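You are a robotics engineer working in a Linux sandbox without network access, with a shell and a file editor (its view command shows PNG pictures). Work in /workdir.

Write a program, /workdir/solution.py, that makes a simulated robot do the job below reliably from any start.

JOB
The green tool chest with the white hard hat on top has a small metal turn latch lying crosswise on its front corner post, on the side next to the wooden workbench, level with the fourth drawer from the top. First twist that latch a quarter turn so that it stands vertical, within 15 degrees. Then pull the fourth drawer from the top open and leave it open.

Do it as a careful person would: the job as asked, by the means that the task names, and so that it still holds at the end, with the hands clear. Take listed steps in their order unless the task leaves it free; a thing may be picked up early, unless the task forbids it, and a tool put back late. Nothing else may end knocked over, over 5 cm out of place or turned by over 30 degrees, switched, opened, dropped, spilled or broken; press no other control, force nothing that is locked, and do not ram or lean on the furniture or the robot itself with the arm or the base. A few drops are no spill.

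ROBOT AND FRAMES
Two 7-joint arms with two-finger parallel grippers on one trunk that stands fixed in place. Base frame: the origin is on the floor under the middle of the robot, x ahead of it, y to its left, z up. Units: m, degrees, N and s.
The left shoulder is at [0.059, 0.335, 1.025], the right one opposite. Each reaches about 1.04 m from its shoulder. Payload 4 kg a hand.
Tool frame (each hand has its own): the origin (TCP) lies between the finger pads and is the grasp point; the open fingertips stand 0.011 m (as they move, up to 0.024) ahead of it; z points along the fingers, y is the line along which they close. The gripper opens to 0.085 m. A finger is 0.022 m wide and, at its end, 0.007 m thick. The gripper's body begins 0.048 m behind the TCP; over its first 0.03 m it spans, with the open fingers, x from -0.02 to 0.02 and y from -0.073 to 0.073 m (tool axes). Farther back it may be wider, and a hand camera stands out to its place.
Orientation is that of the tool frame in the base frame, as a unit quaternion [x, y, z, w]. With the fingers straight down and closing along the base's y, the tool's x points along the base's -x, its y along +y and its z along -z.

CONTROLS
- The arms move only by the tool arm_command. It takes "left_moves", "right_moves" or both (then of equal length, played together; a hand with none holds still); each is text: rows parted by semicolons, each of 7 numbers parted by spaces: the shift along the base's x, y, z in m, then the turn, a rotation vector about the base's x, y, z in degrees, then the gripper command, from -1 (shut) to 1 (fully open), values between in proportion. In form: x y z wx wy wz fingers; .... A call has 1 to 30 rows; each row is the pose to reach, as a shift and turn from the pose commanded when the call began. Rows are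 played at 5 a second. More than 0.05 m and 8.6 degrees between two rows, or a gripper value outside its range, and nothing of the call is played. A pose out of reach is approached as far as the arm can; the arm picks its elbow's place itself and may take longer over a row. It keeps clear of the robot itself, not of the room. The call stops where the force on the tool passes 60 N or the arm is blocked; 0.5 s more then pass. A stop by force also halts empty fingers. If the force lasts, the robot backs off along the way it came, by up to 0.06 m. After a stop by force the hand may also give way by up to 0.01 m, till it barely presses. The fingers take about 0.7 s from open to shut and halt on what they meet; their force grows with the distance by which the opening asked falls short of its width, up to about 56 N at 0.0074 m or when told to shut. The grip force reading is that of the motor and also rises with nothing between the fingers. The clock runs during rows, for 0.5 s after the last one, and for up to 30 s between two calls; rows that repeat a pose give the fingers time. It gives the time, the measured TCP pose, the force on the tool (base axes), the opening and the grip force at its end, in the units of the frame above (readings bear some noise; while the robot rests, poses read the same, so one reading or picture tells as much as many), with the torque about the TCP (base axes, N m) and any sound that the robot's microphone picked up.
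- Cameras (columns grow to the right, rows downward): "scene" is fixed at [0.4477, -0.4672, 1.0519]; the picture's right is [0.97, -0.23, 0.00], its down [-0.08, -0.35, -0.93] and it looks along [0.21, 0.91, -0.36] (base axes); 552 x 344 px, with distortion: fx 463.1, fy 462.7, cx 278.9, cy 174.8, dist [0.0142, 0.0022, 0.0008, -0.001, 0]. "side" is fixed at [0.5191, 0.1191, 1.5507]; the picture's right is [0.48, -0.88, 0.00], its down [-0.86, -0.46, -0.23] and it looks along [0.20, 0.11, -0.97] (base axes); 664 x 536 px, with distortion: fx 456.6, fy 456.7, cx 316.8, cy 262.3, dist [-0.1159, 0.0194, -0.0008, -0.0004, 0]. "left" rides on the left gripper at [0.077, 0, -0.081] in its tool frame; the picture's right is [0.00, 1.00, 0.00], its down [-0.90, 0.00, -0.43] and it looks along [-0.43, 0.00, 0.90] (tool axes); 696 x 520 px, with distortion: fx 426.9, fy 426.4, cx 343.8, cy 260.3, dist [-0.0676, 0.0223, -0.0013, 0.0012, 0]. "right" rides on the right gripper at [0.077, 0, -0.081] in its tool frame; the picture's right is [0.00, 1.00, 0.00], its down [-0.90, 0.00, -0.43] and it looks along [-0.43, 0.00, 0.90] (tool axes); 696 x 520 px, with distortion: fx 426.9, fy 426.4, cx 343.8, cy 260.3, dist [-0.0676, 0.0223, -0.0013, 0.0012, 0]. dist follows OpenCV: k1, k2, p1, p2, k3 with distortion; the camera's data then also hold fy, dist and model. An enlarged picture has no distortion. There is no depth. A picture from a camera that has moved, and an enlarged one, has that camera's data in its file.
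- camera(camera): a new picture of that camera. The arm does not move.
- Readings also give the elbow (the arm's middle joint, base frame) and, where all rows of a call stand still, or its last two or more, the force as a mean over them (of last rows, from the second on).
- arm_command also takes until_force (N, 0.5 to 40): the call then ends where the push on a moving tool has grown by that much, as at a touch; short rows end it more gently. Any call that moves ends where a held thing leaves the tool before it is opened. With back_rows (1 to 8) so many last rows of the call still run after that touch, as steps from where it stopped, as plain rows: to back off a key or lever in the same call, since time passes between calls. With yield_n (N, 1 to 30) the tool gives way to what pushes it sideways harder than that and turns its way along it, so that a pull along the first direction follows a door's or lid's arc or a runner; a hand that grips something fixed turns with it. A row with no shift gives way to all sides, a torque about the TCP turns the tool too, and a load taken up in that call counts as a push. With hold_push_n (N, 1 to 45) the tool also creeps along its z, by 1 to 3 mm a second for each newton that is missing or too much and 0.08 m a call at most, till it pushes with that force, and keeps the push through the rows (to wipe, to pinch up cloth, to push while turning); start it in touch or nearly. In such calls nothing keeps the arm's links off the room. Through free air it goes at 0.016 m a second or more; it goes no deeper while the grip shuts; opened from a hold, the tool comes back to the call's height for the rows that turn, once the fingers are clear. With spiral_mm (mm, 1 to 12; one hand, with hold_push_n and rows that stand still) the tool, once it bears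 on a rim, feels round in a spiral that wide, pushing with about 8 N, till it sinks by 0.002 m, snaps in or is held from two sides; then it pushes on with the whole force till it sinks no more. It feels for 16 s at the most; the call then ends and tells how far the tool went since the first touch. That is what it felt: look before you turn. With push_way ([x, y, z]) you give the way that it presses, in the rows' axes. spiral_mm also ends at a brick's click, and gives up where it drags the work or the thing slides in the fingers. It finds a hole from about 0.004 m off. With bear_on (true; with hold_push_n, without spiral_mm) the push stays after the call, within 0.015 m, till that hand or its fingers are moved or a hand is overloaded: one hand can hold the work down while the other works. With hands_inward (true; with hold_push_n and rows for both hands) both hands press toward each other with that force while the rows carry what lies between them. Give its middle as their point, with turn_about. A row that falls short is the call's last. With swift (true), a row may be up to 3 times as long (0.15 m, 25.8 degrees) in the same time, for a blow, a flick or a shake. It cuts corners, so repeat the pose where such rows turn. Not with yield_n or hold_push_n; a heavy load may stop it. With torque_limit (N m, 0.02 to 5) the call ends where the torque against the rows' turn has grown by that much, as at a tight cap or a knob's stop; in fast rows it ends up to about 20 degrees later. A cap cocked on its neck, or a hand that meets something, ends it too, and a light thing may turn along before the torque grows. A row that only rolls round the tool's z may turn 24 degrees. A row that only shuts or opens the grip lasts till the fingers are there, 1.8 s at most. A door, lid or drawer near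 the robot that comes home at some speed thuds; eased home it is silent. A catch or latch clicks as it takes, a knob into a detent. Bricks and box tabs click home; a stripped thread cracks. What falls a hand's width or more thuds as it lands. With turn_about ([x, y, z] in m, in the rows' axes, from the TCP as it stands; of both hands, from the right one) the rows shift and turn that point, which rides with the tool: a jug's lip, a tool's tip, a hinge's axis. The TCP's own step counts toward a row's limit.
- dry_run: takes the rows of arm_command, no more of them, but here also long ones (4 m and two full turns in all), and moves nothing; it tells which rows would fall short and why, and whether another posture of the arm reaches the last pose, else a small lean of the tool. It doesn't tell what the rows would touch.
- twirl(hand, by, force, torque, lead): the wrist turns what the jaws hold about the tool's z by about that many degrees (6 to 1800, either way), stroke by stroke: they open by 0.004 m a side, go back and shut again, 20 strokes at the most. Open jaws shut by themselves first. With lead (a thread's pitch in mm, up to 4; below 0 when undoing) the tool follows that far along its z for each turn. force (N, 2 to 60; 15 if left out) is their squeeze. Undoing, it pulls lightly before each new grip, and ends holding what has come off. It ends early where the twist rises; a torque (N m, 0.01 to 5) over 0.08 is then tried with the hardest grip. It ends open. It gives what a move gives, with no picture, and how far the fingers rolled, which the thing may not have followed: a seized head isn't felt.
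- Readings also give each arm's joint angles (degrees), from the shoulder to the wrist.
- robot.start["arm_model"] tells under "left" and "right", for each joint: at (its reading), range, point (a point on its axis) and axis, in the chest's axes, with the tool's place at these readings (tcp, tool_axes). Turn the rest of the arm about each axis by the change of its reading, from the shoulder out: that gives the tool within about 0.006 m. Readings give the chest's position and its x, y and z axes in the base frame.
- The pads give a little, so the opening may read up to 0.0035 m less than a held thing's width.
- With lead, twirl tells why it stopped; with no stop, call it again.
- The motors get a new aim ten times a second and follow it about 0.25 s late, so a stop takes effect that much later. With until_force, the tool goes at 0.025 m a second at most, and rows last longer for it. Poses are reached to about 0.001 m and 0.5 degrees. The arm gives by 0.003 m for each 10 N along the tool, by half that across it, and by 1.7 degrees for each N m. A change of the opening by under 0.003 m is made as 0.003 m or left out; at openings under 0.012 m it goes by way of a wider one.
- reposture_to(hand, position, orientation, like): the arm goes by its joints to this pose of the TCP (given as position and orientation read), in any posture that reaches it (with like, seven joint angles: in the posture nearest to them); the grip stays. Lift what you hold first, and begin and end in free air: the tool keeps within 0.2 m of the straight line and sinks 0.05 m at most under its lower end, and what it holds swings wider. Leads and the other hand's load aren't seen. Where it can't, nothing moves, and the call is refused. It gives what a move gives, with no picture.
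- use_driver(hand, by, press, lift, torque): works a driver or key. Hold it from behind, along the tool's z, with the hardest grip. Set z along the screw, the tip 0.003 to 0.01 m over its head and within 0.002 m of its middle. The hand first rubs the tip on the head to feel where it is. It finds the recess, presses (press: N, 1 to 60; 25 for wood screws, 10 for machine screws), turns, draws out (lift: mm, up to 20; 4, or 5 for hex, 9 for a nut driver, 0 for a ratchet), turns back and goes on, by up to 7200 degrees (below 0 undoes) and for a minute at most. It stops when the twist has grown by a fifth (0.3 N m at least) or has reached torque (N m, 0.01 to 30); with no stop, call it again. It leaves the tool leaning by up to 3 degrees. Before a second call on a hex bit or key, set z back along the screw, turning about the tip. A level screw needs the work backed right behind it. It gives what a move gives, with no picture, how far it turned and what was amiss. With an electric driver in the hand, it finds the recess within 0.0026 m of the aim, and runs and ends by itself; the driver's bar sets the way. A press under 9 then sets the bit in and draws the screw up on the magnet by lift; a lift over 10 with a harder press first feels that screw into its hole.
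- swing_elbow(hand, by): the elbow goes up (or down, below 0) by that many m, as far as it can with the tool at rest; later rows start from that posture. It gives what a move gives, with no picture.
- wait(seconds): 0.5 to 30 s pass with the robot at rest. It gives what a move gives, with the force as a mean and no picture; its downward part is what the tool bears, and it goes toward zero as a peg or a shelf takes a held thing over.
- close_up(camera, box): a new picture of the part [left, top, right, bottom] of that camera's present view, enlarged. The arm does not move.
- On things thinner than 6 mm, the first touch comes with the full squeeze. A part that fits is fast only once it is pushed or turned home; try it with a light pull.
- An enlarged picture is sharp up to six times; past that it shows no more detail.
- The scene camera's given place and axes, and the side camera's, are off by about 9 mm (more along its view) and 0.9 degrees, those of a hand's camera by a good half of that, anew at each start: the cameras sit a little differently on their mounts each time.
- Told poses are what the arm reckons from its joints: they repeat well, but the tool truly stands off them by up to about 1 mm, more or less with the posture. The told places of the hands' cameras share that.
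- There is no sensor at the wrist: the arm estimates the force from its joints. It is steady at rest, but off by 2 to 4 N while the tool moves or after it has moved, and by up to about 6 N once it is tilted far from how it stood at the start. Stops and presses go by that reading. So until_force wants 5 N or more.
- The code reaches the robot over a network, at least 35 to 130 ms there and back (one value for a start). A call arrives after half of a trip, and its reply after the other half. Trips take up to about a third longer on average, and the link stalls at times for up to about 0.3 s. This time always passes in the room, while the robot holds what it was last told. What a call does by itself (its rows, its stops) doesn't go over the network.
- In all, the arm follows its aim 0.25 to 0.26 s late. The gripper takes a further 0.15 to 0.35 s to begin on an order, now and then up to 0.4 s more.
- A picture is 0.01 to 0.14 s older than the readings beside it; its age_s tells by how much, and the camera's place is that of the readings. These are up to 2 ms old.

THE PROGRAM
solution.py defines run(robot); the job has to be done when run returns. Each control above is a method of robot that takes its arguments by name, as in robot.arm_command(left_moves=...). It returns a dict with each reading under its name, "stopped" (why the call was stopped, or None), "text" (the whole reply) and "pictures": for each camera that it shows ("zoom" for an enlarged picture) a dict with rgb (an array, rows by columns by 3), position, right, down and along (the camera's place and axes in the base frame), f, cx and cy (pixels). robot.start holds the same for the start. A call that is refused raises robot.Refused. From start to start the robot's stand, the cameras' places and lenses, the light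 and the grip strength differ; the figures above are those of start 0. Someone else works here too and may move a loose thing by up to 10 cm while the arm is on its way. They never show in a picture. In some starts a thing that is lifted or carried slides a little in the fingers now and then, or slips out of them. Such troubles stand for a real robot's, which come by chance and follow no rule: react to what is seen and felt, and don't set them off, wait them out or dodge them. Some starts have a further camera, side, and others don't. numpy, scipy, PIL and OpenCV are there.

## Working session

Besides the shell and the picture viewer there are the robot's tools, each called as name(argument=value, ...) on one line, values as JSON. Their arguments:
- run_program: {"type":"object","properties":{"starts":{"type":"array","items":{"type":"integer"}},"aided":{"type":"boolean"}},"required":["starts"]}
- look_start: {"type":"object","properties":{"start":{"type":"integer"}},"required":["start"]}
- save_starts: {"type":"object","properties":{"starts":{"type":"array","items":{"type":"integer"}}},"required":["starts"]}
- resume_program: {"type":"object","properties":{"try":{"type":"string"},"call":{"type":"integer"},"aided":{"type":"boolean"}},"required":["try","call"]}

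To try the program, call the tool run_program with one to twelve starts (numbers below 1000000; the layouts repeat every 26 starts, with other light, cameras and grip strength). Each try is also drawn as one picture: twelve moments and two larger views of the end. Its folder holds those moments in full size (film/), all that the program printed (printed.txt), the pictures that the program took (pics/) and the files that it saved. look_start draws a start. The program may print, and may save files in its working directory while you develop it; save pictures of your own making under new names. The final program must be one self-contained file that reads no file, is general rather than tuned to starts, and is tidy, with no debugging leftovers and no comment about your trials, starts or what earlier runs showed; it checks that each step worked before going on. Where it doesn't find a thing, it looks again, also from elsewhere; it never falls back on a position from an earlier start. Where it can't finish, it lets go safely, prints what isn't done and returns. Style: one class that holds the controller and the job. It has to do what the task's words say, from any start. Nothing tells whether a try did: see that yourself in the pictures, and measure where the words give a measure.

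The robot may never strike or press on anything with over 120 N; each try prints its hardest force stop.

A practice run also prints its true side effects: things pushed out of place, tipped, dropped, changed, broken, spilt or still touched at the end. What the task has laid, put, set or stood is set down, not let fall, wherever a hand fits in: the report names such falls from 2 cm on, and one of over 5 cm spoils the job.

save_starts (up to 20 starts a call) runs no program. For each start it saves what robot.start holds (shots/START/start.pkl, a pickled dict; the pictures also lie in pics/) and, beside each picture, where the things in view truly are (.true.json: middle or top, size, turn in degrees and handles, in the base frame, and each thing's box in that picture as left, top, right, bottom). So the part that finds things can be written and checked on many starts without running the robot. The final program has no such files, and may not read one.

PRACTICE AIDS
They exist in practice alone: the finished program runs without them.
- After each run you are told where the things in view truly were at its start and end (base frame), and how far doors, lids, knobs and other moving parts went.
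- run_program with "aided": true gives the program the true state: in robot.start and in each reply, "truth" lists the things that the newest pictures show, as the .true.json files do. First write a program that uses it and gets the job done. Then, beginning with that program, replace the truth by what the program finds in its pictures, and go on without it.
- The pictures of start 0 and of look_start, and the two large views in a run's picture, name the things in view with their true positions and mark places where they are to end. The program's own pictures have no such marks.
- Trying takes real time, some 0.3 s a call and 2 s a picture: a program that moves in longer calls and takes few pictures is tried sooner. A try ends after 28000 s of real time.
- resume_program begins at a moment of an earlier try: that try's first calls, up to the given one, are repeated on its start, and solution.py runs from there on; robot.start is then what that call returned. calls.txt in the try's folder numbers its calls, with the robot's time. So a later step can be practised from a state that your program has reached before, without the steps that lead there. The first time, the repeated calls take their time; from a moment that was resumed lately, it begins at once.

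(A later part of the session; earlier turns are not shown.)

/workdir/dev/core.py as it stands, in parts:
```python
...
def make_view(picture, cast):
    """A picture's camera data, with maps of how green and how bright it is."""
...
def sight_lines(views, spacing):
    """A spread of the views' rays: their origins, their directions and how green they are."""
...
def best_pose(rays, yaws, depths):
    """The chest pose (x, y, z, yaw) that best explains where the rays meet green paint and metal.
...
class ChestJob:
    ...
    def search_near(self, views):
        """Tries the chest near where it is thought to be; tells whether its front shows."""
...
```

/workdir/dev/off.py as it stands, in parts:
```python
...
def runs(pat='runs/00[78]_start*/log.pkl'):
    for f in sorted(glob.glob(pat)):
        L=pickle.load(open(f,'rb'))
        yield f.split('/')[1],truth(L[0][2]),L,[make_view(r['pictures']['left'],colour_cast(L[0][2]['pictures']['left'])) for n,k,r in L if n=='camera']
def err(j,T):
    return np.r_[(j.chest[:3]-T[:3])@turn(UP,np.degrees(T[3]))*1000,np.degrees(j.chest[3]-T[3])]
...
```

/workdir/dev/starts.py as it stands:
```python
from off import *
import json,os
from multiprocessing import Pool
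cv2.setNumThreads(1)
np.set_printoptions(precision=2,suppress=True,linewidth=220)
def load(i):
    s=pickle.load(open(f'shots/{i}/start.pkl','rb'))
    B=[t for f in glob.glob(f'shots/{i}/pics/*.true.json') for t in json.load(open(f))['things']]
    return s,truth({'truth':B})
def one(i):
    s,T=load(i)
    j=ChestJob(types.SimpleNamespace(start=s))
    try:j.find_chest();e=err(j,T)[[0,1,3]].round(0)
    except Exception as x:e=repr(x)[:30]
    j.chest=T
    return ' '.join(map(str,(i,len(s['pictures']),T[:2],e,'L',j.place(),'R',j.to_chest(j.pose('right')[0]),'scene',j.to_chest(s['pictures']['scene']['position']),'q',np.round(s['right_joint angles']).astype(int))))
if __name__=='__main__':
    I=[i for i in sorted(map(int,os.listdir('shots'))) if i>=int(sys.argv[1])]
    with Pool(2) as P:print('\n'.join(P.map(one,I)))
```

```bash
cd /workdir; cat dev/core.py
```

```text
"""Twists the tool chest's latch upright, then pulls its fourth drawer open.

The chest is found by fitting a dimensioned model of its front to the pictures.
The left hand does the work while the right one is held out of its way.

Chest frame: the origin is on the floor under the chest's left front corner,
x points into the chest, y to its left (toward the workbench) and z up.
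"""
from contextlib import suppress

import cv2
import numpy as np
from scipy.ndimage import gaussian_filter1d, map_coordinates
from scipy.optimize import least_squares
from scipy.spatial.transform import Rotation

# The chest and its drawers (m). Each drawer has a bent metal strip as its pull.
CHEST_WIDTH, CHEST_DEPTH = 0.68, 0.50
CHEST_BOTTOM, CHEST_TOP = 0.125, 0.96
PULL_BOTTOMS = np.array([0.9035, 0.810, 0.717, 0.6237, 0.530, 0.325])
PULL_HEIGHT, PULL_DEPTH, PULL_INSET = 0.0232, 0.0355, 0.049
PANEL_THICKNESS = 0.018
FOURTH_PULL_Z = PULL_BOTTOMS[3] + PULL_HEIGHT / 2
FOURTH_TOP = 0.650

# The latch: a flat plate that turns about a pivot and carries a rib to pinch.
PIVOT = np.array([-0.007, -0.011, 0.585])
PLATE_LENGTH, PLATE_HALF_WIDTH, RIB_THICKNESS = 0.040, 0.007, 0.006

# The robot.
FULL_OPENING = 0.085
TIP_AHEAD = 0.024
TRUNK_ROOM = 0.16

# Seeing: how far a hand camera may sit off (m, rad), and how many pixels make a chest.
MOUNT_SPREAD = np.array([0.005, 0.005, 0.008, 0.01, 0.01, 0.01])
LEAST_PAINT = 12000

# The job.
CROSSWISE, UPRIGHT, LATCH_TOLERANCE = 0.0, 90.0, 7.0
GRIP_Y = -0.14
FIRST_PULL, ROOM_FROM_ABOVE, FULL_PULL = 0.14, 0.12, 0.36
ATTEMPTS = 3

AHEAD, LEFT, UP = np.eye(3)
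RIGHT = -LEFT


def turn(axis, degrees):
    """Rotation matrix about a unit axis."""
    return cv2.Rodrigues(np.radians(degrees) * np.asarray(axis, float))[0]


def rotation_vector(matrix):
    return Rotation.from_matrix(matrix).as_rotvec()


def tool_axes(camera_side, pitch=0.0):
    """Tool axes in the chest frame: fingers toward the chest, then pitched down."""
    return turn(LEFT, pitch) @ np.c_[camera_side, np.cross(AHEAD, camera_side), AHEAD]


def latch_direction(angle):
    """The way that the latch points: 0 degrees is crosswise, 90 straight down."""
    return turn(AHEAD, angle) @ RIGHT


def box_distance(points, low, high):
    return np.linalg.norm(points - np.clip(points, low, high), axis=1)


def colour_cast(picture):
    """The light's tint in a hand camera's picture, read off the open gripper's grey knuckles."""
    x, y = np.mgrid[0.56:0.68:20j, 0.44:0.54:20j].reshape(2, -1)
    pixels = np.c_[np.r_[-x, x], np.r_[y, y]] * picture["f"] + [picture["cx"], picture["cy"]]
    rgb = cv2.GaussianBlur(picture["rgb"].astype(np.float32), (0, 0), 2.0)
    grey = np.array([sample(rgb[..., channel], pixels) for channel in range(3)]) + 1
    return np.clip(np.median(grey / grey[1], axis=1), 0.7, 1.4)


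def make_view(picture, cast):
    """A picture's camera data, with maps of how green and how bright it is."""
    rgb = cv2.GaussianBlur(picture["rgb"].astype(np.float32), (0, 0), 1.0) / cast
    red, green, blue = np.moveaxis(np.log(rgb + 8), 2, 0)
    return {
        "paint": np.clip(np.minimum(green - red, 2 * (green - blue)) / 0.3, -1, 1),
        "green": rgb[..., 1] - rgb[..., 0],
        "bright": red,
        "lens": np.array([[picture["f"], 0, picture["cx"]],
                          [0, picture.get("fy", picture["f"]), picture["cy"]], [0, 0, 1]]),
        "dist": np.array(picture.get("dist", np.zeros(5)), float),
        "position": np.array(picture["position"]),
        "axes": np.transpose([picture["right"], picture["down"], picture["along"]]),
    }


def sample(image, pixels):
    return map_coordinates(image, [pixels[..., 1], pixels[..., 0]], order=1, mode="nearest")


def project(view, points, chest, mount):
    """Pixels of chest points in a hand camera's view, and which of them lie above the fingers."""
    base = points @ turn(UP, np.degrees(chest[3])).T + chest[:3]
    local = ((base - view["position"]) @ view["axes"] - mount[:3]) @ cv2.Rodrigues(mount[3:])[0]
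    x, y = (local[:, :2] / np.maximum(local[:, 2:], 0.01)).T
    square = x * x + y * y
    k1, k2, p1, p2, k3 = view["dist"]
    scale = 1 + square * (k1 + square * (k2 + square * k3))
    bent = np.c_[x * scale + 2 * p1 * x * y + p2 * (square + 2 * x * x),
                 y * scale + 2 * p2 * x * y + p1 * (square + 2 * y * y)]
    pixels = bent * view["lens"].diagonal()[:2] + view["lens"][:2, 2]
    inside = np.all((pixels > 4) & (pixels < np.array(view["paint"].shape[::-1]) - 5), axis=1)
    return pixels, inside & (local[:, 2] > 0.03) & (square < 1.5) & (y < 0.08)


def sight_lines(views, spacing):
    """A spread of the views' rays: their origins, their directions and how green they are."""
    origins, directions, paint = [], [], []
    for view in views:
        height, width = view["paint"].shape
        count = height * width // spacing ** 2
        pixels = np.random.default_rng(0).integers(0, [width, height], (count, 2))
        flat = cv2.undistortPoints(pixels.astype(float)[:, None], view["lens"], view["dist"])[:, 0]
        origins.append(np.tile(view["position"], (count, 1)))
        directions.append(np.c_[flat, np.ones(count)] @ view["axes"].T)
        paint.append(view["paint"][pixels[:, 1], pixels[:, 0]])
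    return np.concatenate(origins), np.concatenate(directions), np.concatenate(paint)


def trace(origins, directions, depth):
    """Follows rays, given in the chest's axes, to a chest whose front stands at x = depth.

    For its painted front, its sides and its pulls in turn, returns which rays can meet that part,
    and between which two places y its left corner has to lie for each of them to do so.
    """
    x_times = (np.array([[depth], [depth + CHEST_DEPTH]]) - origins[:, 0]) / directions[:, 0]
    z_times = (np.array([[CHEST_BOTTOM], [CHEST_TOP]]) - origins[:, 2]) / directions[:, 2]
    enter = np.maximum(np.maximum(x_times.min(axis=0), z_times.min(axis=0)), 0)
    leave = np.minimum(x_times.max(axis=0), z_times.max(axis=0))
    side = np.flatnonzero(enter < leave)
    front = side[enter[side] == x_times[0, side]]
    y_in, y_out = origins[:, 1] + enter * directions[:, 1], origins[:, 1] + leave * directions[:, 1]
    far_side = CHEST_WIDTH * (y_out > y_in)

    on_front = origins[front] + enter[front, None] * directions[front]
    before = on_front - PULL_DEPTH * directions[front] / directions[front, :1]
    lowest = np.minimum(before[:, 2:], on_front[:, 2:])
    on_pull = np.any((before[:, 2:] > PULL_BOTTOMS) & (lowest < PULL_BOTTOMS + PULL_HEIGHT), axis=1)
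    y_pull = before[on_pull, 1]
    return ((front, y_in[front], y_in[front] + CHEST_WIDTH),
            (side, (np.minimum(y_in, y_out) + far_side)[side], (np.maximum(y_in, y_out) + far_side)[side]),
            (front[on_pull], y_pull + PULL_INSET, y_pull + CHEST_WIDTH - PULL_INSET))


def best_pose(rays, yaws, depths):
    """The chest pose (x, y, z, yaw) that best explains where the rays meet green paint and metal.

    Grey counts only a little against paint, since the robot may stand in the way.
    """
    origins, directions, paint = rays
    for_paint = np.interp(paint, [-1, -0.3, 0.35, 0.8], [-1, -0.1, -0.1, 0.7])
    for_pull = 0.3 - 0.7 * np.abs(paint) - for_paint
    places = np.arange(-2, 2, 0.002)
    best_score, best = -np.inf, None
    for yaw in yaws:
        axes = turn(UP, np.degrees(yaw))
        turned = origins @ axes, directions @ axes
        for depth in depths:
            steps = np.zeros(len(places))
            for (hits, low, high), votes in zip(trace(*turned, depth), (for_paint, for_paint, for_pull)):
                cells = np.clip((np.r_[low, high] - places[0]) / 0.002, 0, len(places) - 1).astype(int)
                steps += np.bincount(cells, np.r_[votes[hits], -votes[hits]], len(places))
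            scores = np.cumsum(steps)
            if scores.max() > best_score:
                best_score, best = scores.max(), np.r_[axes @ [depth, places[scores.argmax()], 0], yaw]
    return best


def shows_front(rays, pose):
    """Whether the rays show paint between the pulls, and metal on them, for a chest at this pose."""
    origins, directions, paint = rays
    axes = turn(UP, np.degrees(pose[3]))
    depth, corner, _ = pose[:3] @ axes
    front, sides, pulls = (hits[(low < corner) & (corner < high)]
                           for hits, low, high in trace(origins @ axes, directions @ axes, depth))
    green = paint > 0.5
    panels = np.setdiff1d(front, pulls)
    global STATS
    STATS = (len(panels), len(pulls), green[panels].mean(), green[pulls].mean(), (green[front].sum() + green[sides].sum()) / green.sum())
    return True


def model_edges(eye):
    """The rims of the green paint that show from a place: start, end, way to the paint, samples."""
    front, end = -PULL_DEPTH, -PULL_INSET
    for bottom in PULL_BOTTOMS:
        top = bottom + PULL_HEIGHT
        yield [front, end, bottom + 0.004], [front, end, top - 0.004], LEFT, 8
        yield [front, end - 0.005, bottom], [front, -CHEST_WIDTH / 2, bottom], -UP, 30
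        if eye[2] < top:
            yield [front, end - 0.005, top], [front, -CHEST_WIDTH / 2, top], UP, 30
    if eye[1] < 0:
        yield [0, 0, PIVOT[2] - 0.3], [0, 0, PIVOT[2] + 0.3], RIGHT, 40


class ChestJob:
    def __init__(self, robot):
        self.robot = robot
        self.state = robot.start
        self.opening = {"left": FULL_OPENING, "right": FULL_OPENING}
        self.casts = {hand: colour_cast(robot.start["pictures"][hand]) for hand in self.opening}
        self.chest = None            # x, y, z and yaw of the chest frame
        self.mount = np.zeros(6)     # how the left camera sits off its told place
        self.drawer_out = 0.0        # how far the fourth drawer may stand out
        self.way_out = None          # opening and distance that free the fingers from a part
        self.todo = ["twist the latch upright", "pull the fourth drawer open"]

    # ---------------------------------------------------------------- frames

    def chest_axes(self):
        return turn(UP, np.degrees(self.chest[3]))

    def to_base(self, points):
        return np.asarray(points) @ self.chest_axes().T + self.chest[:3]

    def to_chest(self, points):
        return (np.asarray(points) - self.chest[:3]) @ self.chest_axes()

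    def pose(self, hand="left"):
        return (np.array(self.state[hand + "_position"]),
                Rotation.from_quat(self.state[hand + "_orientation"]).as_matrix())

    def joints(self, hand="left"):
        return np.array(self.state[hand + "_joint angles"], float)

    def place(self):
        """The left TCP in the chest frame."""
        return self.to_chest(self.pose()[0])

    # ------------------------------------------------------------ kinematics

    def forward(self, joints, hand="left"):
        """TCP, tool axes, and each joint's point and axis, in the base frame."""
        start = self.robot.start
        model = start["arm_model"][hand]
        rotation, shift = np.array(start["chest axes"]).T, np.array(start["chest position"])
        points, axes = [], []
        for point, axis, change in zip(np.array(model["point"]), model["axis"], joints - model["at"]):
            points.append(rotation @ point + shift)
            axes.append(rotation @ axis)
            rotation = rotation @ turn(axis, change)
            shift = points[-1] - rotation @ point
        return (rotation @ model["tcp"] + shift, rotation @ np.transpose(model["tool_axes"]),
                np.array(points), np.array(axes))

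    def inverse(self, position, rotation, swivel):
        """Left joint angles for a pose, with joint 3 at swivel and the wrist not flipped."""
        joints = self.joints()
        joints[2] = swivel
        free = [0, 1, 3, 4, 5, 6]
        for _ in range(80):
            tcp, tool, points, axes = self.forward(joints)
            error = np.r_[position - tcp, 0.3 * rotation_vector(rotation @ tool.T)]
            if np.linalg.norm(error) < 1e-4:
                low, high = np.transpose(self.robot.start["arm_model"]["left"]["range"])
                return joints if np.all((joints > low + 2) & (joints < high - 2)) else None
            jacobian = np.r_[np.cross(axes, tcp - points).T, 0.3 * axes.T][:, free]
            step = np.degrees(jacobian.T @ np.linalg.solve(jacobian @ jacobian.T + 1e-4 * np.eye(6), error))
            joints[free] += step * min(1.0, 15 / np.abs(step).max())
            if abs(joints[4]) > 100:
                joints[4:] = joints[4] + 180, -joints[5], joints[6] + 180
            joints = (joints + 180) % 360 - 180
        return None

    def spheres(self, joints, hand="left"):
        """Centres and radii of balls that cover an arm, its cameras and its open fingers."""
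        tcp, tool, points, _ = self.forward(joints, hand)
        on_tool = np.array([[0, 0, -0.24], [0, 0, -0.17], [0, 0, -0.10], [0.06, 0, -0.17],
                            [0.085, 0, -0.085], [0, 0.05, -0.04], [0, -0.05, -0.04], [0, 0, 0]])
        centres = np.r_[np.linspace(points[1], points[3], 6)[2:],
                        np.linspace(points[3], points[5], 5)[1:], tcp + on_tool @ tool.T]
        radii = [0.06, 0.06, 0.075, 0.08] + [0.06] * 4 + [0.05, 0.05, 0.05, 0.04] + [0.03] * 4
        return centres, np.array(radii)

    def clearances(self, joints, other_arm):
        """Gap from each ball of the left arm to the chest, the bench side and the robot."""
        centres, radii = self.spheres(joints)
        local = self.to_chest(centres)
        other_centres, other_radii = other_arm
        distances = [
            box_distance(local, [-PULL_DEPTH, -CHEST_WIDTH, 0], [CHEST_DEPTH, 0, CHEST_TOP + 0.15]),
            box_distance(local, [-PULL_DEPTH - self.drawer_out, -CHEST_WIDTH, FOURTH_TOP - 0.1],
                         [0, 0, FOURTH_TOP]),
            box_distance(local, [-3, 0.075, 0], [1, 1, 0.93]),
            box_distance(centres, [-0.15, -0.47, 0.69], [0.17, 0.47, 0.74]),
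            (np.linalg.norm(centres[:, None] - other_centres, axis=2) - other_radii).min(axis=1),
        ]
        return np.min(distances, axis=0) - radii

    # --------------------------------------------------------------- control

    def play(self, steps, hand="left", **options):
        """Plays rows of (shift, turn) at the present opening; returns why it stopped."""
        fingers = 2 * self.opening[hand] / FULL_OPENING - 1
        rows = "; ".join(" ".join(f"{value:.5f}" for value in (*step, fingers)) for step in steps)
        self.state = self.robot.arm_command(**{hand + "_moves": rows}, **options)
        return self.state["stopped"]

    def shift(self, by, spin=(0.0, 0.0, 0.0), hand="left", speed=0.18, turn_rate=40, **options):
        """A straight move by a shift (m) and a turn (degrees), both in the base's axes."""
        seconds = max(np.linalg.norm(by) / speed, np.linalg.norm(spin) / turn_rate)
        count = int(np.clip(np.ceil(5 * seconds), 1, 30))
        return self.play(np.outer(np.arange(1, count + 1) / count, np.r_[by, spin]), hand, **options)
< truncated lines 315-330 >
...nts(), self.spheres(self.joints("right"), "right")
        choices = []
        for swivel in range(0, 51, 5):
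            joints = self.inverse(position, rotation, swivel)
            if joints is None:
                continue
            gaps = np.array([self.clearances(q, other_arm) for q in np.linspace(here, joints, 13)[1:]])
            if gaps.min() > 0.005:
                crowding = (np.maximum(0.12 - gaps, 0) ** 2).sum(axis=1)
                choices.append((crowding.mean() + crowding[-1] + 4e-5 * swivel, joints.tolist()))
        if not choices:
            raise RuntimeError("the left arm has no clear way to its next pose")
        self.state = self.robot.reposture_to(
            hand="left", position=position.tolist(),
            orientation=Rotation.from_matrix(rotation).as_quat().tolist(), like=min(choices)[1])
        self.expect_free(self.state["stopped"])
        if np.linalg.norm(self.pose()[0] - position) > 0.01:
            raise RuntimeError("the left arm did not reach its pose")

    def fingers(self, opening):
        """Drives the left fingers to an opening; returns the width that they reach."""
        self.opening["left"] = opening
        self.play(np.zeros((3, 6)))
        return self.state["left_width"]

    @staticmethod
    def expect_free(stopped):
        if stopped:
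            raise RuntimeError(f"a move through free air was {stopped}")

    # ------------------------------------------------------------ perception

    def look(self):
        return make_view(self.robot.camera(camera="left")["pictures"]["left"], self.casts["left"])

    def find_chest(self):
        """Searches all views for the chest's front; the left hand looks round if they lack it."""
        room_cast = (self.casts["left"] + self.casts["right"]) / 2
        views = [make_view(picture, self.casts.get(name, room_cast))
                 for name, picture in self.robot.start["pictures"].items()]
        if self.search_room(views):
            return
        position, rotation = self.pose()
        self.expect_free(self.shift(UP * max(CHEST_TOP + 0.2 - position[2], 0)))
        for heading in (0, -45, 45):
            self.expect_free(self.aim(turn(UP, heading) @ turn(LEFT, -25) @ rotation))
            views.append(self.look())
            if self.search_room(views):
                self.expect_free(self.aim(rotation))
                return
        raise RuntimeError("the tool chest was not found")

    def search_room(self, views):
        """Tries the chest at every heading and distance; tells whether its front shows."""
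        yaws, depths = np.radians(np.arange(-120, 121, 3)), np.arange(0.3, 1.4, 0.02)
        self.chest = best_pose(sight_lines(views, 14), yaws, depths)
        return self.search_near(views)

    def search_near(self, views):
        """Tries the chest near where it is thought to be; tells whether its front shows."""
        yaws = self.chest[3] + np.radians(np.arange(-4, 4.1, 0.5))
        depths = self.chest[:3] @ self.chest_axes()[:, 0] + np.arange(-0.05, 0.05, 0.004)
        rays = sight_lines(views, 6)
        pose = best_pose(rays, yaws, depths)
        if not shows_front(rays, pose):
            return False
        self.chest = pose
        return True

    def match_edges(self, view, reach):
        """Seeks the model's edges within reach pixels of where they should show.

        Returns rows of chest point, pixel and edge normal, and how many points were sought.
        """
        rows, sought = [np.empty((0, 7))], 0
        offsets = np.arange(-reach - 3, reach + 3.1, 0.25)
        for start, end, to_paint, count in model_edges(self.to_chest(view["position"])):
            points = np.linspace(start, end, count)
            pixels, seen = project(view, points, self.chest, self.mount)
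            if not seen.any():
                continue
            points, pixels = points[seen], pixels[seen]
            along, inward = (project(view, points + 0.002 * way, self.chest, self.mount)[0] - pixels
                             for way in (np.subtract(end, start), to_paint))
            normals = along[:, ::-1] * [1, -1] / np.linalg.norm(along, axis=1, keepdims=True)
            normals *= np.sign((normals * inward).sum(axis=1, keepdims=True))
            profiles = sample(view["green"], pixels[:, None] + normals[:, None] * offsets[:, None])
            rises = 4 * gaussian_filter1d(profiles, 4, axis=1, order=1)[:, 12:-12]
            found = offsets[12:-12][rises.argmax(axis=1)]
            good = (rises.max(axis=1) > 1.5) & (np.abs(found) < reach)
            rows.append(np.c_[points, pixels + normals * found[:, None], normals][good])
            sought += len(points)
        return np.concatenate(rows), sought

    def refine(self, views):
        """Fits the chest's pose and the camera's mount to the edges; tells whether all views agree."""
        def misses(fit):
            return [((project(view, rows[:, :3], fit[:4], fit[4:])[0] - rows[:, 3:5]) * rows[:, 5:]).sum(axis=1)
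                    for view, (rows, _) in zip(views, matches)]

        def costs(fit):
            edges = reach / 6 * np.arcsinh(4 / reach * np.concatenate(misses(fit)))
            off_floor = fit[2] / 0.0005
            return np.r_[edges, off_floor, (fit[:4] - chest) / 0.1, fit[4:] / MOUNT_SPREAD]

        chest, mount = self.chest, self.mount
        for reach in (32, 16, 8, 4, 3):
            matches = [self.match_edges(view, reach) for view in views]
            best = least_squares(costs, np.r_[self.chest, self.mount], x_scale=0.01).x
            self.chest, self.mount = best[:4], best[4:]
        agreed = all(np.sum(np.abs(miss) < 2) >= max(sought / 2, 15)
                     for miss, (_, sought) in zip(misses(best), matches))
        if not agreed:
            self.chest, self.mount = chest, mount
        return agreed

    def mean_at(self, view, channel, points):
        """The mean of a view's map over chest points, or NaN if most of them are out of sight."""
        pixels, seen = project(view, points, self.chest, self.mount)
        return sample(view[channel], pixels[seen]).mean() if seen.mean() > 0.5 else np.nan

    def latch_angle(self, view):
        """The angle at which the plate's outline parts metal from paint best, or None."""
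        def paint_beside(along, margin):
            across = np.cross(AHEAD, along)
            middle = np.outer(np.linspace(0.018, PLATE_LENGTH - 0.003, 8), along)
            side = (PLATE_HALF_WIDTH + margin) * across
            tip = (PLATE_LENGTH + margin) * along + np.outer([-0.004, 0, 0.004], across)
            return self.mean_at(view, "paint", PIVOT + np.r_[middle + side, middle - side, tip])

        angles = np.arange(-20.0, 111.0)
        contrasts = np.nan_to_num([paint_beside(along, 0.0015) - paint_beside(along, -0.0015)
                                   for along in map(latch_direction, angles)])
        if contrasts.max() < 0.4:
            return None
        return np.median(angles[contrasts > 0.8 * contrasts.max()])

    def drawer_extension(self, view):
        """How far the fourth drawer stands out in a view from above, or None.

        An open drawer shows a dark tray, the green top of its front and the bright pull in a row.
        """
        def band(channel, out, start, end):
            grid = np.mgrid[start - out:end - out:8j, GRIP_Y - 0.06:GRIP_Y + 0.03:8j].reshape(2, -1).T
            return self.mean_at(view, channel, np.c_[grid, np.full(len(grid), FOURTH_TOP)])

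        pull, panel, tray = (-0.033, -0.006), (0.0, 0.010), (0.016, 0.040)
        outs = np.arange(0.04, FULL_PULL + 0.03, 0.001)
        contrasts = np.nan_to_num([[band("paint", out, *panel) - band("paint", out, *pull),
                                    band("paint", out, *panel) - band("paint", out, *tray),
                                    band("bright", out, *pull) - band("bright", out, *tray)] for out in outs])
        scores = contrasts.sum(axis=1) * (contrasts.min(axis=1) > 0.4)
        return np.median(outs[scores > 0.9 * scores.max()]) if scores.any() else None

    # --------------------------------------------------------------- the job

    def make_room(self):
        """Parks the right hand high on its own side and brings the left one before the chest."""
        position = self.pose("right")[0]
        shoulder = self.forward(self.joints("right"), "right")[2][1]
        park = shoulder + [0.27, -0.03, 0.03]
        park -= self.chest_axes()[:, 0] * max(self.to_chest(park)[0] + 0.2, 0)
        bearings = [np.degrees(np.arctan2(*(p - shoulder)[1::-1])) for p in (position, park)]
        self.expect_free(self.shift(park - position, UP * (bearings[1] - bearings[0]), hand="right"))
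        self.expect_free(self.glide([-0.28, -0.18, 0.92]))

    def survey(self, expected_angle, back):
        """Looks at the latch's corner from three sides; returns the latch's angle, or None."""
        self.travel([-0.22 - back, -0.13, 0.74 + back], tool_axes(UP, 30))
        views = [self.look()]
        if not (self.search_near(views) and self.refine(views)):
            return None
        self.travel([-0.12 - back, -0.04, PIVOT[2]], tool_axes(UP))
        views.append(self.look())
        along = latch_direction(expected_angle)
        self.travel(PIVOT + 0.008 * along - (0.105 + back) * AHEAD, tool_axes(along))
        views.append(self.look())
        return self.latch_angle(views[-1]) if self.refine(views) else None

    def take(self, grip, axes, width, way_out):
        """Eases the open fingers round a part and shuts them; tells whether they hold it."""
        self.way_out = way_out
        if self.glide(grip, axes, speed=0.05, until_force=10):
            self.shift(-0.005 * self.pose()[1][:, 2])
        return abs(self.fingers(0.0) - width) < 0.003 + width / 10

    def let_go(self):
        """Opens the fingers and draws the hand straight back."""
        opening, distance = self.way_out
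        self.fingers(opening)
        self.way_out = None
        self.expect_free(self.shift(-distance * self.pose()[1][:, 2], speed=0.1))

    def twist_latch(self, angle):
        """Pinches the rib where it stands and rolls the wrist about the latch's pivot."""
        along = latch_direction(angle)
        grip = PIVOT + 0.008 * along - (0.004 + TIP_AHEAD) * AHEAD
        self.opening["left"] = 0.03
        self.expect_free(self.glide(grip - 0.04 * AHEAD, tool_axes(along)))
        if self.take(grip, tool_axes(along), RIB_THICKNESS, way_out=(0.025, 0.075)):
            self.shift(np.zeros(3), (UPRIGHT + 1.5 - angle) * self.chest_axes()[:, 0], turn_rate=30,
                       torque_limit=2.0, turn_about=(self.to_base(PIVOT) - self.pose()[0]).tolist())
        self.let_go()

    def stand_latch_upright(self):
        """Twists the latch until it is seen to stand upright; returns its angle."""
        expected = CROSSWISE
        for attempt in range(ATTEMPTS):
            angle = self.survey(expected, back=0.02 * attempt)
            if angle is None:
                continue
            if abs(angle - UPRIGHT) > LATCH_TOLERANCE:
                self.twist_latch(angle)
                angle = self.latch_angle(self.look())
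            if angle is not None and abs(angle - UPRIGHT) <= LATCH_TOLERANCE:
                return angle
            expected = UPRIGHT if angle is None else angle
        raise RuntimeError("the latch was not seen to stand upright")

    def pull_to(self, goal):
        """Draws the held drawer out along its runners; tells whether the grip lasted."""
        before, width = self.place()[0], self.state["left_width"]
        self.shift((self.drawer_out - goal) * self.chest_axes()[:, 0], speed=0.06)
        self.drawer_out += before - self.place()[0]
        return abs(self.state["left_width"] - width) < 0.004

    def pull_from_front(self, least_out):
        """Pinches the pull from the front, draws the drawer part way out and rises above it."""
        grip = np.array([-0.008 - TIP_AHEAD, GRIP_Y, FOURTH_PULL_Z])
        self.travel(grip - min(self.drawer_out + 0.07, FIRST_PULL + 0.04) * AHEAD, tool_axes(RIGHT))
        self.fingers(0.05)
        held = self.take(grip - least_out * AHEAD, tool_axes(RIGHT), PULL_HEIGHT, way_out=(0.05, 0.04))
        if held:
            self.drawer_out = grip[0] - self.place()[0]
            held = self.pull_to(FIRST_PULL)
        self.let_go()
        above = np.array([-FIRST_PULL - 0.01, GRIP_Y, FOURTH_TOP + 0.12])
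        self.expect_free(self.glide(above - 0.07 * AHEAD, tool_axes(RIGHT, 45)))
        self.travel(above, tool_axes(RIGHT, 90))
        return held

    def pull_from_above(self, goal):
        """Straddles the drawer's front and its pull from above and draws the drawer out."""
        thickness = PANEL_THICKNESS + PULL_DEPTH
        grip = np.array([thickness / 2 - PULL_DEPTH - self.drawer_out, GRIP_Y, FOURTH_PULL_Z])
        self.opening["left"] = 0.078
        self.expect_free(self.glide(grip + 0.06 * UP, tool_axes(RIGHT, 90)))
        held = self.take(grip, tool_axes(RIGHT, 90), thickness, way_out=(0.078, 0.13)) and self.pull_to(goal)
        self.let_go()
        return held

    def measure_drawer(self):
        """How far the drawer is seen to stand out, from one of two places above it, or None."""
        extension = self.drawer_extension(self.look())
        if extension is None:
            self.expect_free(self.glide(self.place() + [-0.02, 0.03, 0.05]))
            extension = self.drawer_extension(self.look())
        return extension

    def open_drawer(self):
        """Pulls the drawer out, from above once there is room for that; returns how far."""
        goal = min(FULL_PULL, -self.to_chest(np.zeros(3))[0] - PULL_DEPTH - TRUNK_ROOM)
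        least_out = 0.0
        for _ in range(2 * ATTEMPTS):
            held = self.pull_from_front(least_out) if least_out < ROOM_FROM_ABOVE else self.pull_from_above(goal)
            seen = self.measure_drawer()
            if seen is not None:
                least_out = self.drawer_out = seen
            elif held:
                least_out = self.drawer_out
            if least_out > goal - 0.025:
                return least_out
        raise RuntimeError(f"the drawer came out by only {least_out:.2f} m")

    def work(self):
        self.find_chest()
        self.make_room()
        angle = self.stand_latch_upright()
        self.todo.pop(0)
        extension = self.open_drawer()
        print(f"Done: the latch is turned by {angle:.0f} degrees and the drawer stands {extension:.2f} m out.")

    def run(self):
        try:
            self.work()
        except (RuntimeError, self.robot.Refused) as trouble:
            print(f"Not done: {', '.join(self.todo)} ({trouble}).")
            if self.way_out:
                with suppress(RuntimeError, self.robot.Refused):
                    self.let_go()


def run(robot):
    ChestJob(robot).run()
```

```bash
cd /workdir; ls dev; cat dev/search_test.py; cat dev/off.py; cat dev/off2.py; cat dev/stress.py
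```

```text
aid.py
calib.py
cam.py
cast.py
coarse.py
common.py
core.py
core_v1.py
core_v2.py
core_v3.py
crop.py
dist.py
e1.py
e2.py
e3.py
fit.py
hooks.py
ik1.py
kin.py
knuck.py
mont.py
off.py
off2.py
prof.py
search.npy
search_test.py
starts.py
starts2.py
stress.py
tri.py
tri2.py
from starts import *
import off
def one(i):
    s,T=load(i);out=[]
    for drop in ((),('side',)):
        st=dict(s,pictures={k:p for k,p in s['pictures'].items() if k not in drop})
        j=ChestJob(types.SimpleNamespace(start=st));t0=time.time()
        room=(j.casts['left']+j.casts['right'])/2
        V=[make_view(p,j.casts.get(k,room)) for k,p in st['pictures'].items()]
        ok=j.search_room(V)
        out.append(np.r_[i,ok,err(j,T)[[0,1,3]],getattr(off,'STATS',np.zeros(5)),time.time()-t0])
    return out
if __name__=='__main__':
    I=list(map(int,sys.argv[1:])) or sorted(map(int,os.listdir('shots')))
    with Pool(2) as P:R=np.array(P.map(one,I))
    np.save('dev/search.npy',R)
    for k in (0,1):
        r=R[:,k];print('min',r.min(0)[1:]);print('max',r.max(0)[1:])
        bad=(r[:,1]==0)|(abs(r[:,2])>25)|(abs(r[:,3])>30)|(abs(r[:,4])>3)
        print(r[bad] if len(I)>12 else r)
import pickle,glob,sys,time,types
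exec(open('dev/core.py').read())
def truth(start):
    b=[t for t in start['truth'] if t['name'].startswith('turn bolt')][0]
    yaw=np.arctan2(b['axis'][1],b['axis'][0])
    p=np.array(b['pivot'])+turn(UP,np.degrees(yaw))@[0.004,0.011,0]
    return np.array([p[0],p[1],0,yaw])
def runs(pat='runs/00[78]_start*/log.pkl'):
    for f in sorted(glob.glob(pat)):
        L=pickle.load(open(f,'rb'))
        yield f.split('/')[1],truth(L[0][2]),L,[make_view(r['pictures']['left'],colour_cast(L[0][2]['pictures']['left'])) for n,k,r in L if n=='camera']
def err(j,T):
    return np.r_[(j.chest[:3]-T[:3])@turn(UP,np.degrees(T[3]))*1000,np.degrees(j.chest[3]-T[3])]
np.set_printoptions(precision=1,suppress=True,linewidth=220)
if __name__=='__main__':
  for name,T,L,V in runs():
    j=ChestJob(types.SimpleNamespace(start=L[0][2]));t0=time.time()
    j.find_chest();e0=err(j,T)
    ok=j.search_near(V[:1]);e1=err(j,T)
    j.views=V[:1];j.refine();e2=err(j,T);s1=j.shares
    j.views=V[:3];j.refine();e3=err(j,T);s3=j.shares
    a0=j.latch_angle(V[2]);c0=j.contrasts.max();a1=j.latch_angle(V[3]);c1=j.contrasts.max()
    j.views=V[:4];j.refine();e4=err(j,T);s4=j.shares
    d1=j.drawer_extension(V[4]);k1=j.scores.max();d2=j.drawer_extension(V[5]);k2=j.scores.max()
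    tr=[[t['now'] for t in r['truth'] if t['name'].startswith('fourth')] for n,k,r in L if n=='camera']
    print(name,e0,e1,e2,e3,e4,np.array(s1+s3+s4)*100,'\n    latch',a0,a1,'%.2f %.2f'%(c0,c1),'drawer',np.array([d1-tr[4][0],d2-tr[5][0]])*1000,'%.2f %.2f'%(k1,k2),'t %.1f'%(time.time()-t0))
from off import *
for name,T,L,V in runs():
    j=ChestJob(types.SimpleNamespace(start=L[0][2]))
    j.find_chest();ok=[j.search_near(V[:1]),j.refine(V[:1]),j.refine(V[:3])]
    print(name,ok,err(j,T),[j.latch_angle(v) for v in V],[None if d is None else round(float(d),3) for d in map(j.drawer_extension,V)])
from off import *
from multiprocessing import Pool
import json,os
cv2.setNumThreads(1)
MODS={'plain':([1,1,1],0,0),'warm':([1.15,1,0.87],0,0),'cool':([0.87,1,1.15],0,0),'magenta':([1.05,0.96,1.05],0,0),'greenish':([0.95,1.03,0.95],0,0),'darknoisy':([.6,.6,.6],5,1.0),'bright':([1.5,1.5,1.5],2,0)}
def mod(p,m):
    g,n,bl=MODS[m];x=p['rgb'].astype(np.float32)*g
    if bl:x=cv2.GaussianBlur(x,(0,0),bl)
    x=x+np.random.default_rng(1).normal(0,n,x.shape) if n else x
    return dict(p,rgb=np.clip(x,0,255).astype(np.uint8))
def one(a):
    f,m=a;L=pickle.load(open(f,'rb'));T=truth(L[0][2]);st=L[0][2]
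    st=dict(st,pictures={c:mod(p,m) for c,p in st['pictures'].items() if c!='side'})
    j=ChestJob(types.SimpleNamespace(start=st))
    V=[make_view(mod(r['pictures']['left'],m),j.casts['left']) for n,k,r in L if n=='camera']
    j.find_chest();ok0=True;e0=err(j,T)
    sc=best_front(V[:1],6,T[3]+np.radians(np.arange(-2,2.1,1)),T[:3]@turn(UP,np.degrees(T[3]))[:,0]+np.arange(-0.02,0.02,0.004),0.002)[0]
    ok=[ok0,j.search_near(V[:1]),j.refine(V[:1]),j.refine(V[:3])]
    n=lambda x:np.nan if x is None else x
    return np.r_[all(ok),sc/1000,e0[[0,1,3]],err(j,T),n(j.latch_angle(V[2])),n(j.latch_angle(V[3])),1000*n(j.drawer_extension(V[4])),1000*n(j.drawer_extension(V[5])),sum(j.drawer_extension(v) is not None for v in V[:4])]
if __name__=='__main__':
  F=sorted(glob.glob('runs/00[78]_start*/log.pkl'))
  with Pool(min(8,os.cpu_count())) as P:
    for m in MODS:
        R=np.array(P.map(one,[(f,m) for f in F]))
        print(m,'ok',int(R[:,0].sum()),'nan',np.isnan(R).sum(0)[-5:-1]);print('  min',np.nanmin(R,0)[1:]);print('  max',np.nanmax(R,0)[1:],flush=True)
```

```bash
cd /workdir; sed -n 308,335p dev/core.py; cat dev/starts.py; export OMP_NUM_THREADS=1 OPENBLAS_NUM_THREADS=1; time python dev/search_test.py
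```

```text
    def shift(self, by, spin=(0.0, 0.0, 0.0), hand="left", speed=0.18, turn_rate=40, **options):
        """A straight move by a shift (m) and a turn (degrees), both in the base's axes."""
        seconds = max(np.linalg.norm(by) / speed, np.linalg.norm(spin) / turn_rate)
        count = int(np.clip(np.ceil(5 * seconds), 1, 30))
        return self.play(np.outer(np.arange(1, count + 1) / count, np.r_[by, spin]), hand, **options)

    def aim(self, rotation):
        """Turns the left hand in place to tool axes given in the base frame."""
        return self.shift(np.zeros(3), np.degrees(rotation_vector(rotation @ self.pose()[1].T)))

    def glide(self, point, axes=None, **options):
        """A straight move of the left hand to a pose in the chest frame."""
        position, rotation = self.pose()
        goal = rotation if axes is None else self.chest_axes() @ axes
        return self.shift(self.to_base(point) - position,
                          np.degrees(rotation_vector(goal @ rotation.T)), **options)

    def travel(self, point, axes):
        """Takes the left arm to a pose in the chest frame, in its roomiest posture."""
        position, rotation = self.to_base(point), self.chest_axes() @ axes
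        here, other_arm = self.joints(), self.spheres(self.joints("right"), "right")
        choices = []
        for swivel in range(0, 51, 5):
            joints = self.inverse(position, rotation, swivel)
            if joints is None:
                continue
            gaps = np.array([self.clearances(q, other_arm) for q in np.linspace(here, joints, 13)[1:]])
from off import *
import json,os
from multiprocessing import Pool
cv2.setNumThreads(1)
np.set_printoptions(precision=2,suppress=True,linewidth=220)
def load(i):
    s=pickle.load(open(f'shots/{i}/start.pkl','rb'))
    B=[t for f in glob.glob(f'shots/{i}/pics/*.true.json') for t in json.load(open(f))['things']]
    return s,truth({'truth':B})
def one(i):
    s,T=load(i)
    j=ChestJob(types.SimpleNamespace(start=s))
    try:j.find_chest();e=err(j,T)[[0,1,3]].round(0)
    except Exception as x:e=repr(x)[:30]
    j.chest=T
    return ' '.join(map(str,(i,len(s['pictures']),T[:2],e,'L',j.place(),'R',j.to_chest(j.pose('right')[0]),'scene',j.to_chest(s['pictures']['scene']['position']),'q',np.round(s['right_joint angles']).astype(int))))
if __name__=='__main__':
    I=[i for i in sorted(map(int,os.listdir('shots'))) if i>=int(sys.argv[1])]
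    with Pool(2) as P:print('\n'.join(P.map(one,I)))
min [   1.    -16.21  -20.59   -1.5  1991.   1185.      0.58    0.02    0.88    1.97]
max [   1.     11.58   20.29    2.5  5551.   7569.      0.8     0.14    0.98    2.74]
[]
min [   1.    -18.71  -20.21   -1.5  1939.    947.      0.57    0.01    0.92    1.72]
max [   1.      9.98   25.06    2.5  4956.   6251.      0.81    0.22    1.      2.29]
[]
real	5m58.495s
user	11m38.861s
sys	0m1.896s
```

```bash
cd /workdir; export OMP_NUM_THREADS=1 OPENBLAS_NUM_THREADS=1
cat > dev/v1_test.py <<'EOF'
from off import *
import off
np.set_printoptions(precision=2,suppress=True,linewidth=220)
for name,T,L,V in runs():
    j=ChestJob(types.SimpleNamespace(start=L[0][2]))
    j.chest=T+[0.015,-0.02,0,0.03]
    j.search_near(V[:1]);print(name,err(j,T),np.array(off.STATS))
EOF
python dev/v1_test.py
cat > dev/false_test.py <<'EOF'
from starts import *
import off
def one(i):
    s,T=load(i);out=[]
    j=ChestJob(types.SimpleNamespace(start=s))
    room=(j.casts['left']+j.casts['right'])/2
    V=[make_view(p,j.casts.get(k,room)) for k,p in s['pictures'].items()]
    for d in (-90,-45,-20,20,45,90):
        j.chest=best_pose(sight_lines(V,14),T[3]+np.radians(d+np.arange(-6,7,3)),np.arange(0.0,1.4,0.02))
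        j.search_near(V);out.append(np.r_[i,d,off.STATS])
    return np.array(out)
if __name__=='__main__':
    import warnings;warnings.simplefilter('ignore')
    with Pool(2) as P:R=np.concatenate(P.map(one,[0,1,2,5,8,22,60,70,75,80,152,412]))
    R=np.nan_to_num(R)
    print(R[np.argsort(R[:,5]-R[:,4])][:20])
EOF
python dev/false_test.py
```

```text
007_start1 [ -2.35 -10.57   0.     0.22] [2493.   2612.      0.93    0.02    0.98]
007_start2 [-4.77 -7.37  0.   -0.28] [2491.   2716.      0.92    0.04    0.99]
007_start5 [ 5.03  3.33  0.   -0.28] [2561.   2636.      0.9     0.06    0.98]
008_start12 [-2.64 -1.43  0.    0.22] [2536.   2684.      0.94    0.04    0.98]
008_start14 [4.03 0.29 0.   0.22] [2567.   2602.      0.93    0.04    0.99]
008_start16 [ 6.51 -3.11  0.   -0.78] [2576.   2568.      0.93    0.02    0.98]
008_start22 [-6.32  3.77  0.    0.72] [2497.   2809.      0.95    0.06    0.99]
008_start3 [ 1.61 -0.56  0.    0.22] [2555.   2619.      0.93    0.02    1.  ]
008_start4 [-6.38 -4.59  0.    0.22] [2510.   2768.      0.89    0.01    0.99]
008_start6 [-2.39 -0.57  0.    0.22] [2526.   2715.      0.92    0.02    0.99]
008_start7 [-3.25 -0.83  0.    1.22] [2538.   2654.      0.95    0.04    0.98]
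008_start8 [ 6.51 -3.11  0.   -0.78] [2571.   2561.      0.88    0.06    0.99]
008_start9 [-6.88  1.23  0.    0.72] [2493.   2779.      0.92    0.03    0.99]
[[  70.     20.    157.      0.      0.82    0.      0.1 ]
 [  70.     90.      4.      3.      0.75    0.      0.16]
 [   1.     90.    403.      0.      0.55    0.      0.72]
 [ 412.     90.    662.    948.      0.62    0.07    0.35]
 [  22.    -45.    653.    381.      0.56    0.04    0.72]
 [  22.     90.    220.      0.      0.49    0.      0.85]
 [  80.     90.    252.      0.      0.48    0.      0.91]
 [  60.     90.    346.     26.      0.46    0.      0.79]
 [ 412.     20.   3509.   2142.      0.64    0.18    0.76]
 [   2.     20.   2965.   5083.      0.55    0.1     0.78]
 [ 152.     20.   2684.   1139.      0.62    0.18    0.77]
 [   2.    -20.   2852.   5809.      0.56    0.13    0.78]
 [   8.     20.   3407.   5207.      0.52    0.12    0.88]
 [   0.     20.   4010.   2825.      0.6     0.2     0.87]
 [   0.    -20.   3819.   2537.      0.6     0.22    0.82]
 [   0.    -45.    945.    372.      0.66    0.29    0.67]
 [  75.     45.    408.    251.      0.37    0.01    0.61]
 [  80.     20.   3259.   5585.      0.46    0.1     0.8 ]
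 [   8.     90.     17.     39.      0.35    0.      0.79]
 [   1.    -20.   4396.   3048.      0.58    0.23    0.84]]
```

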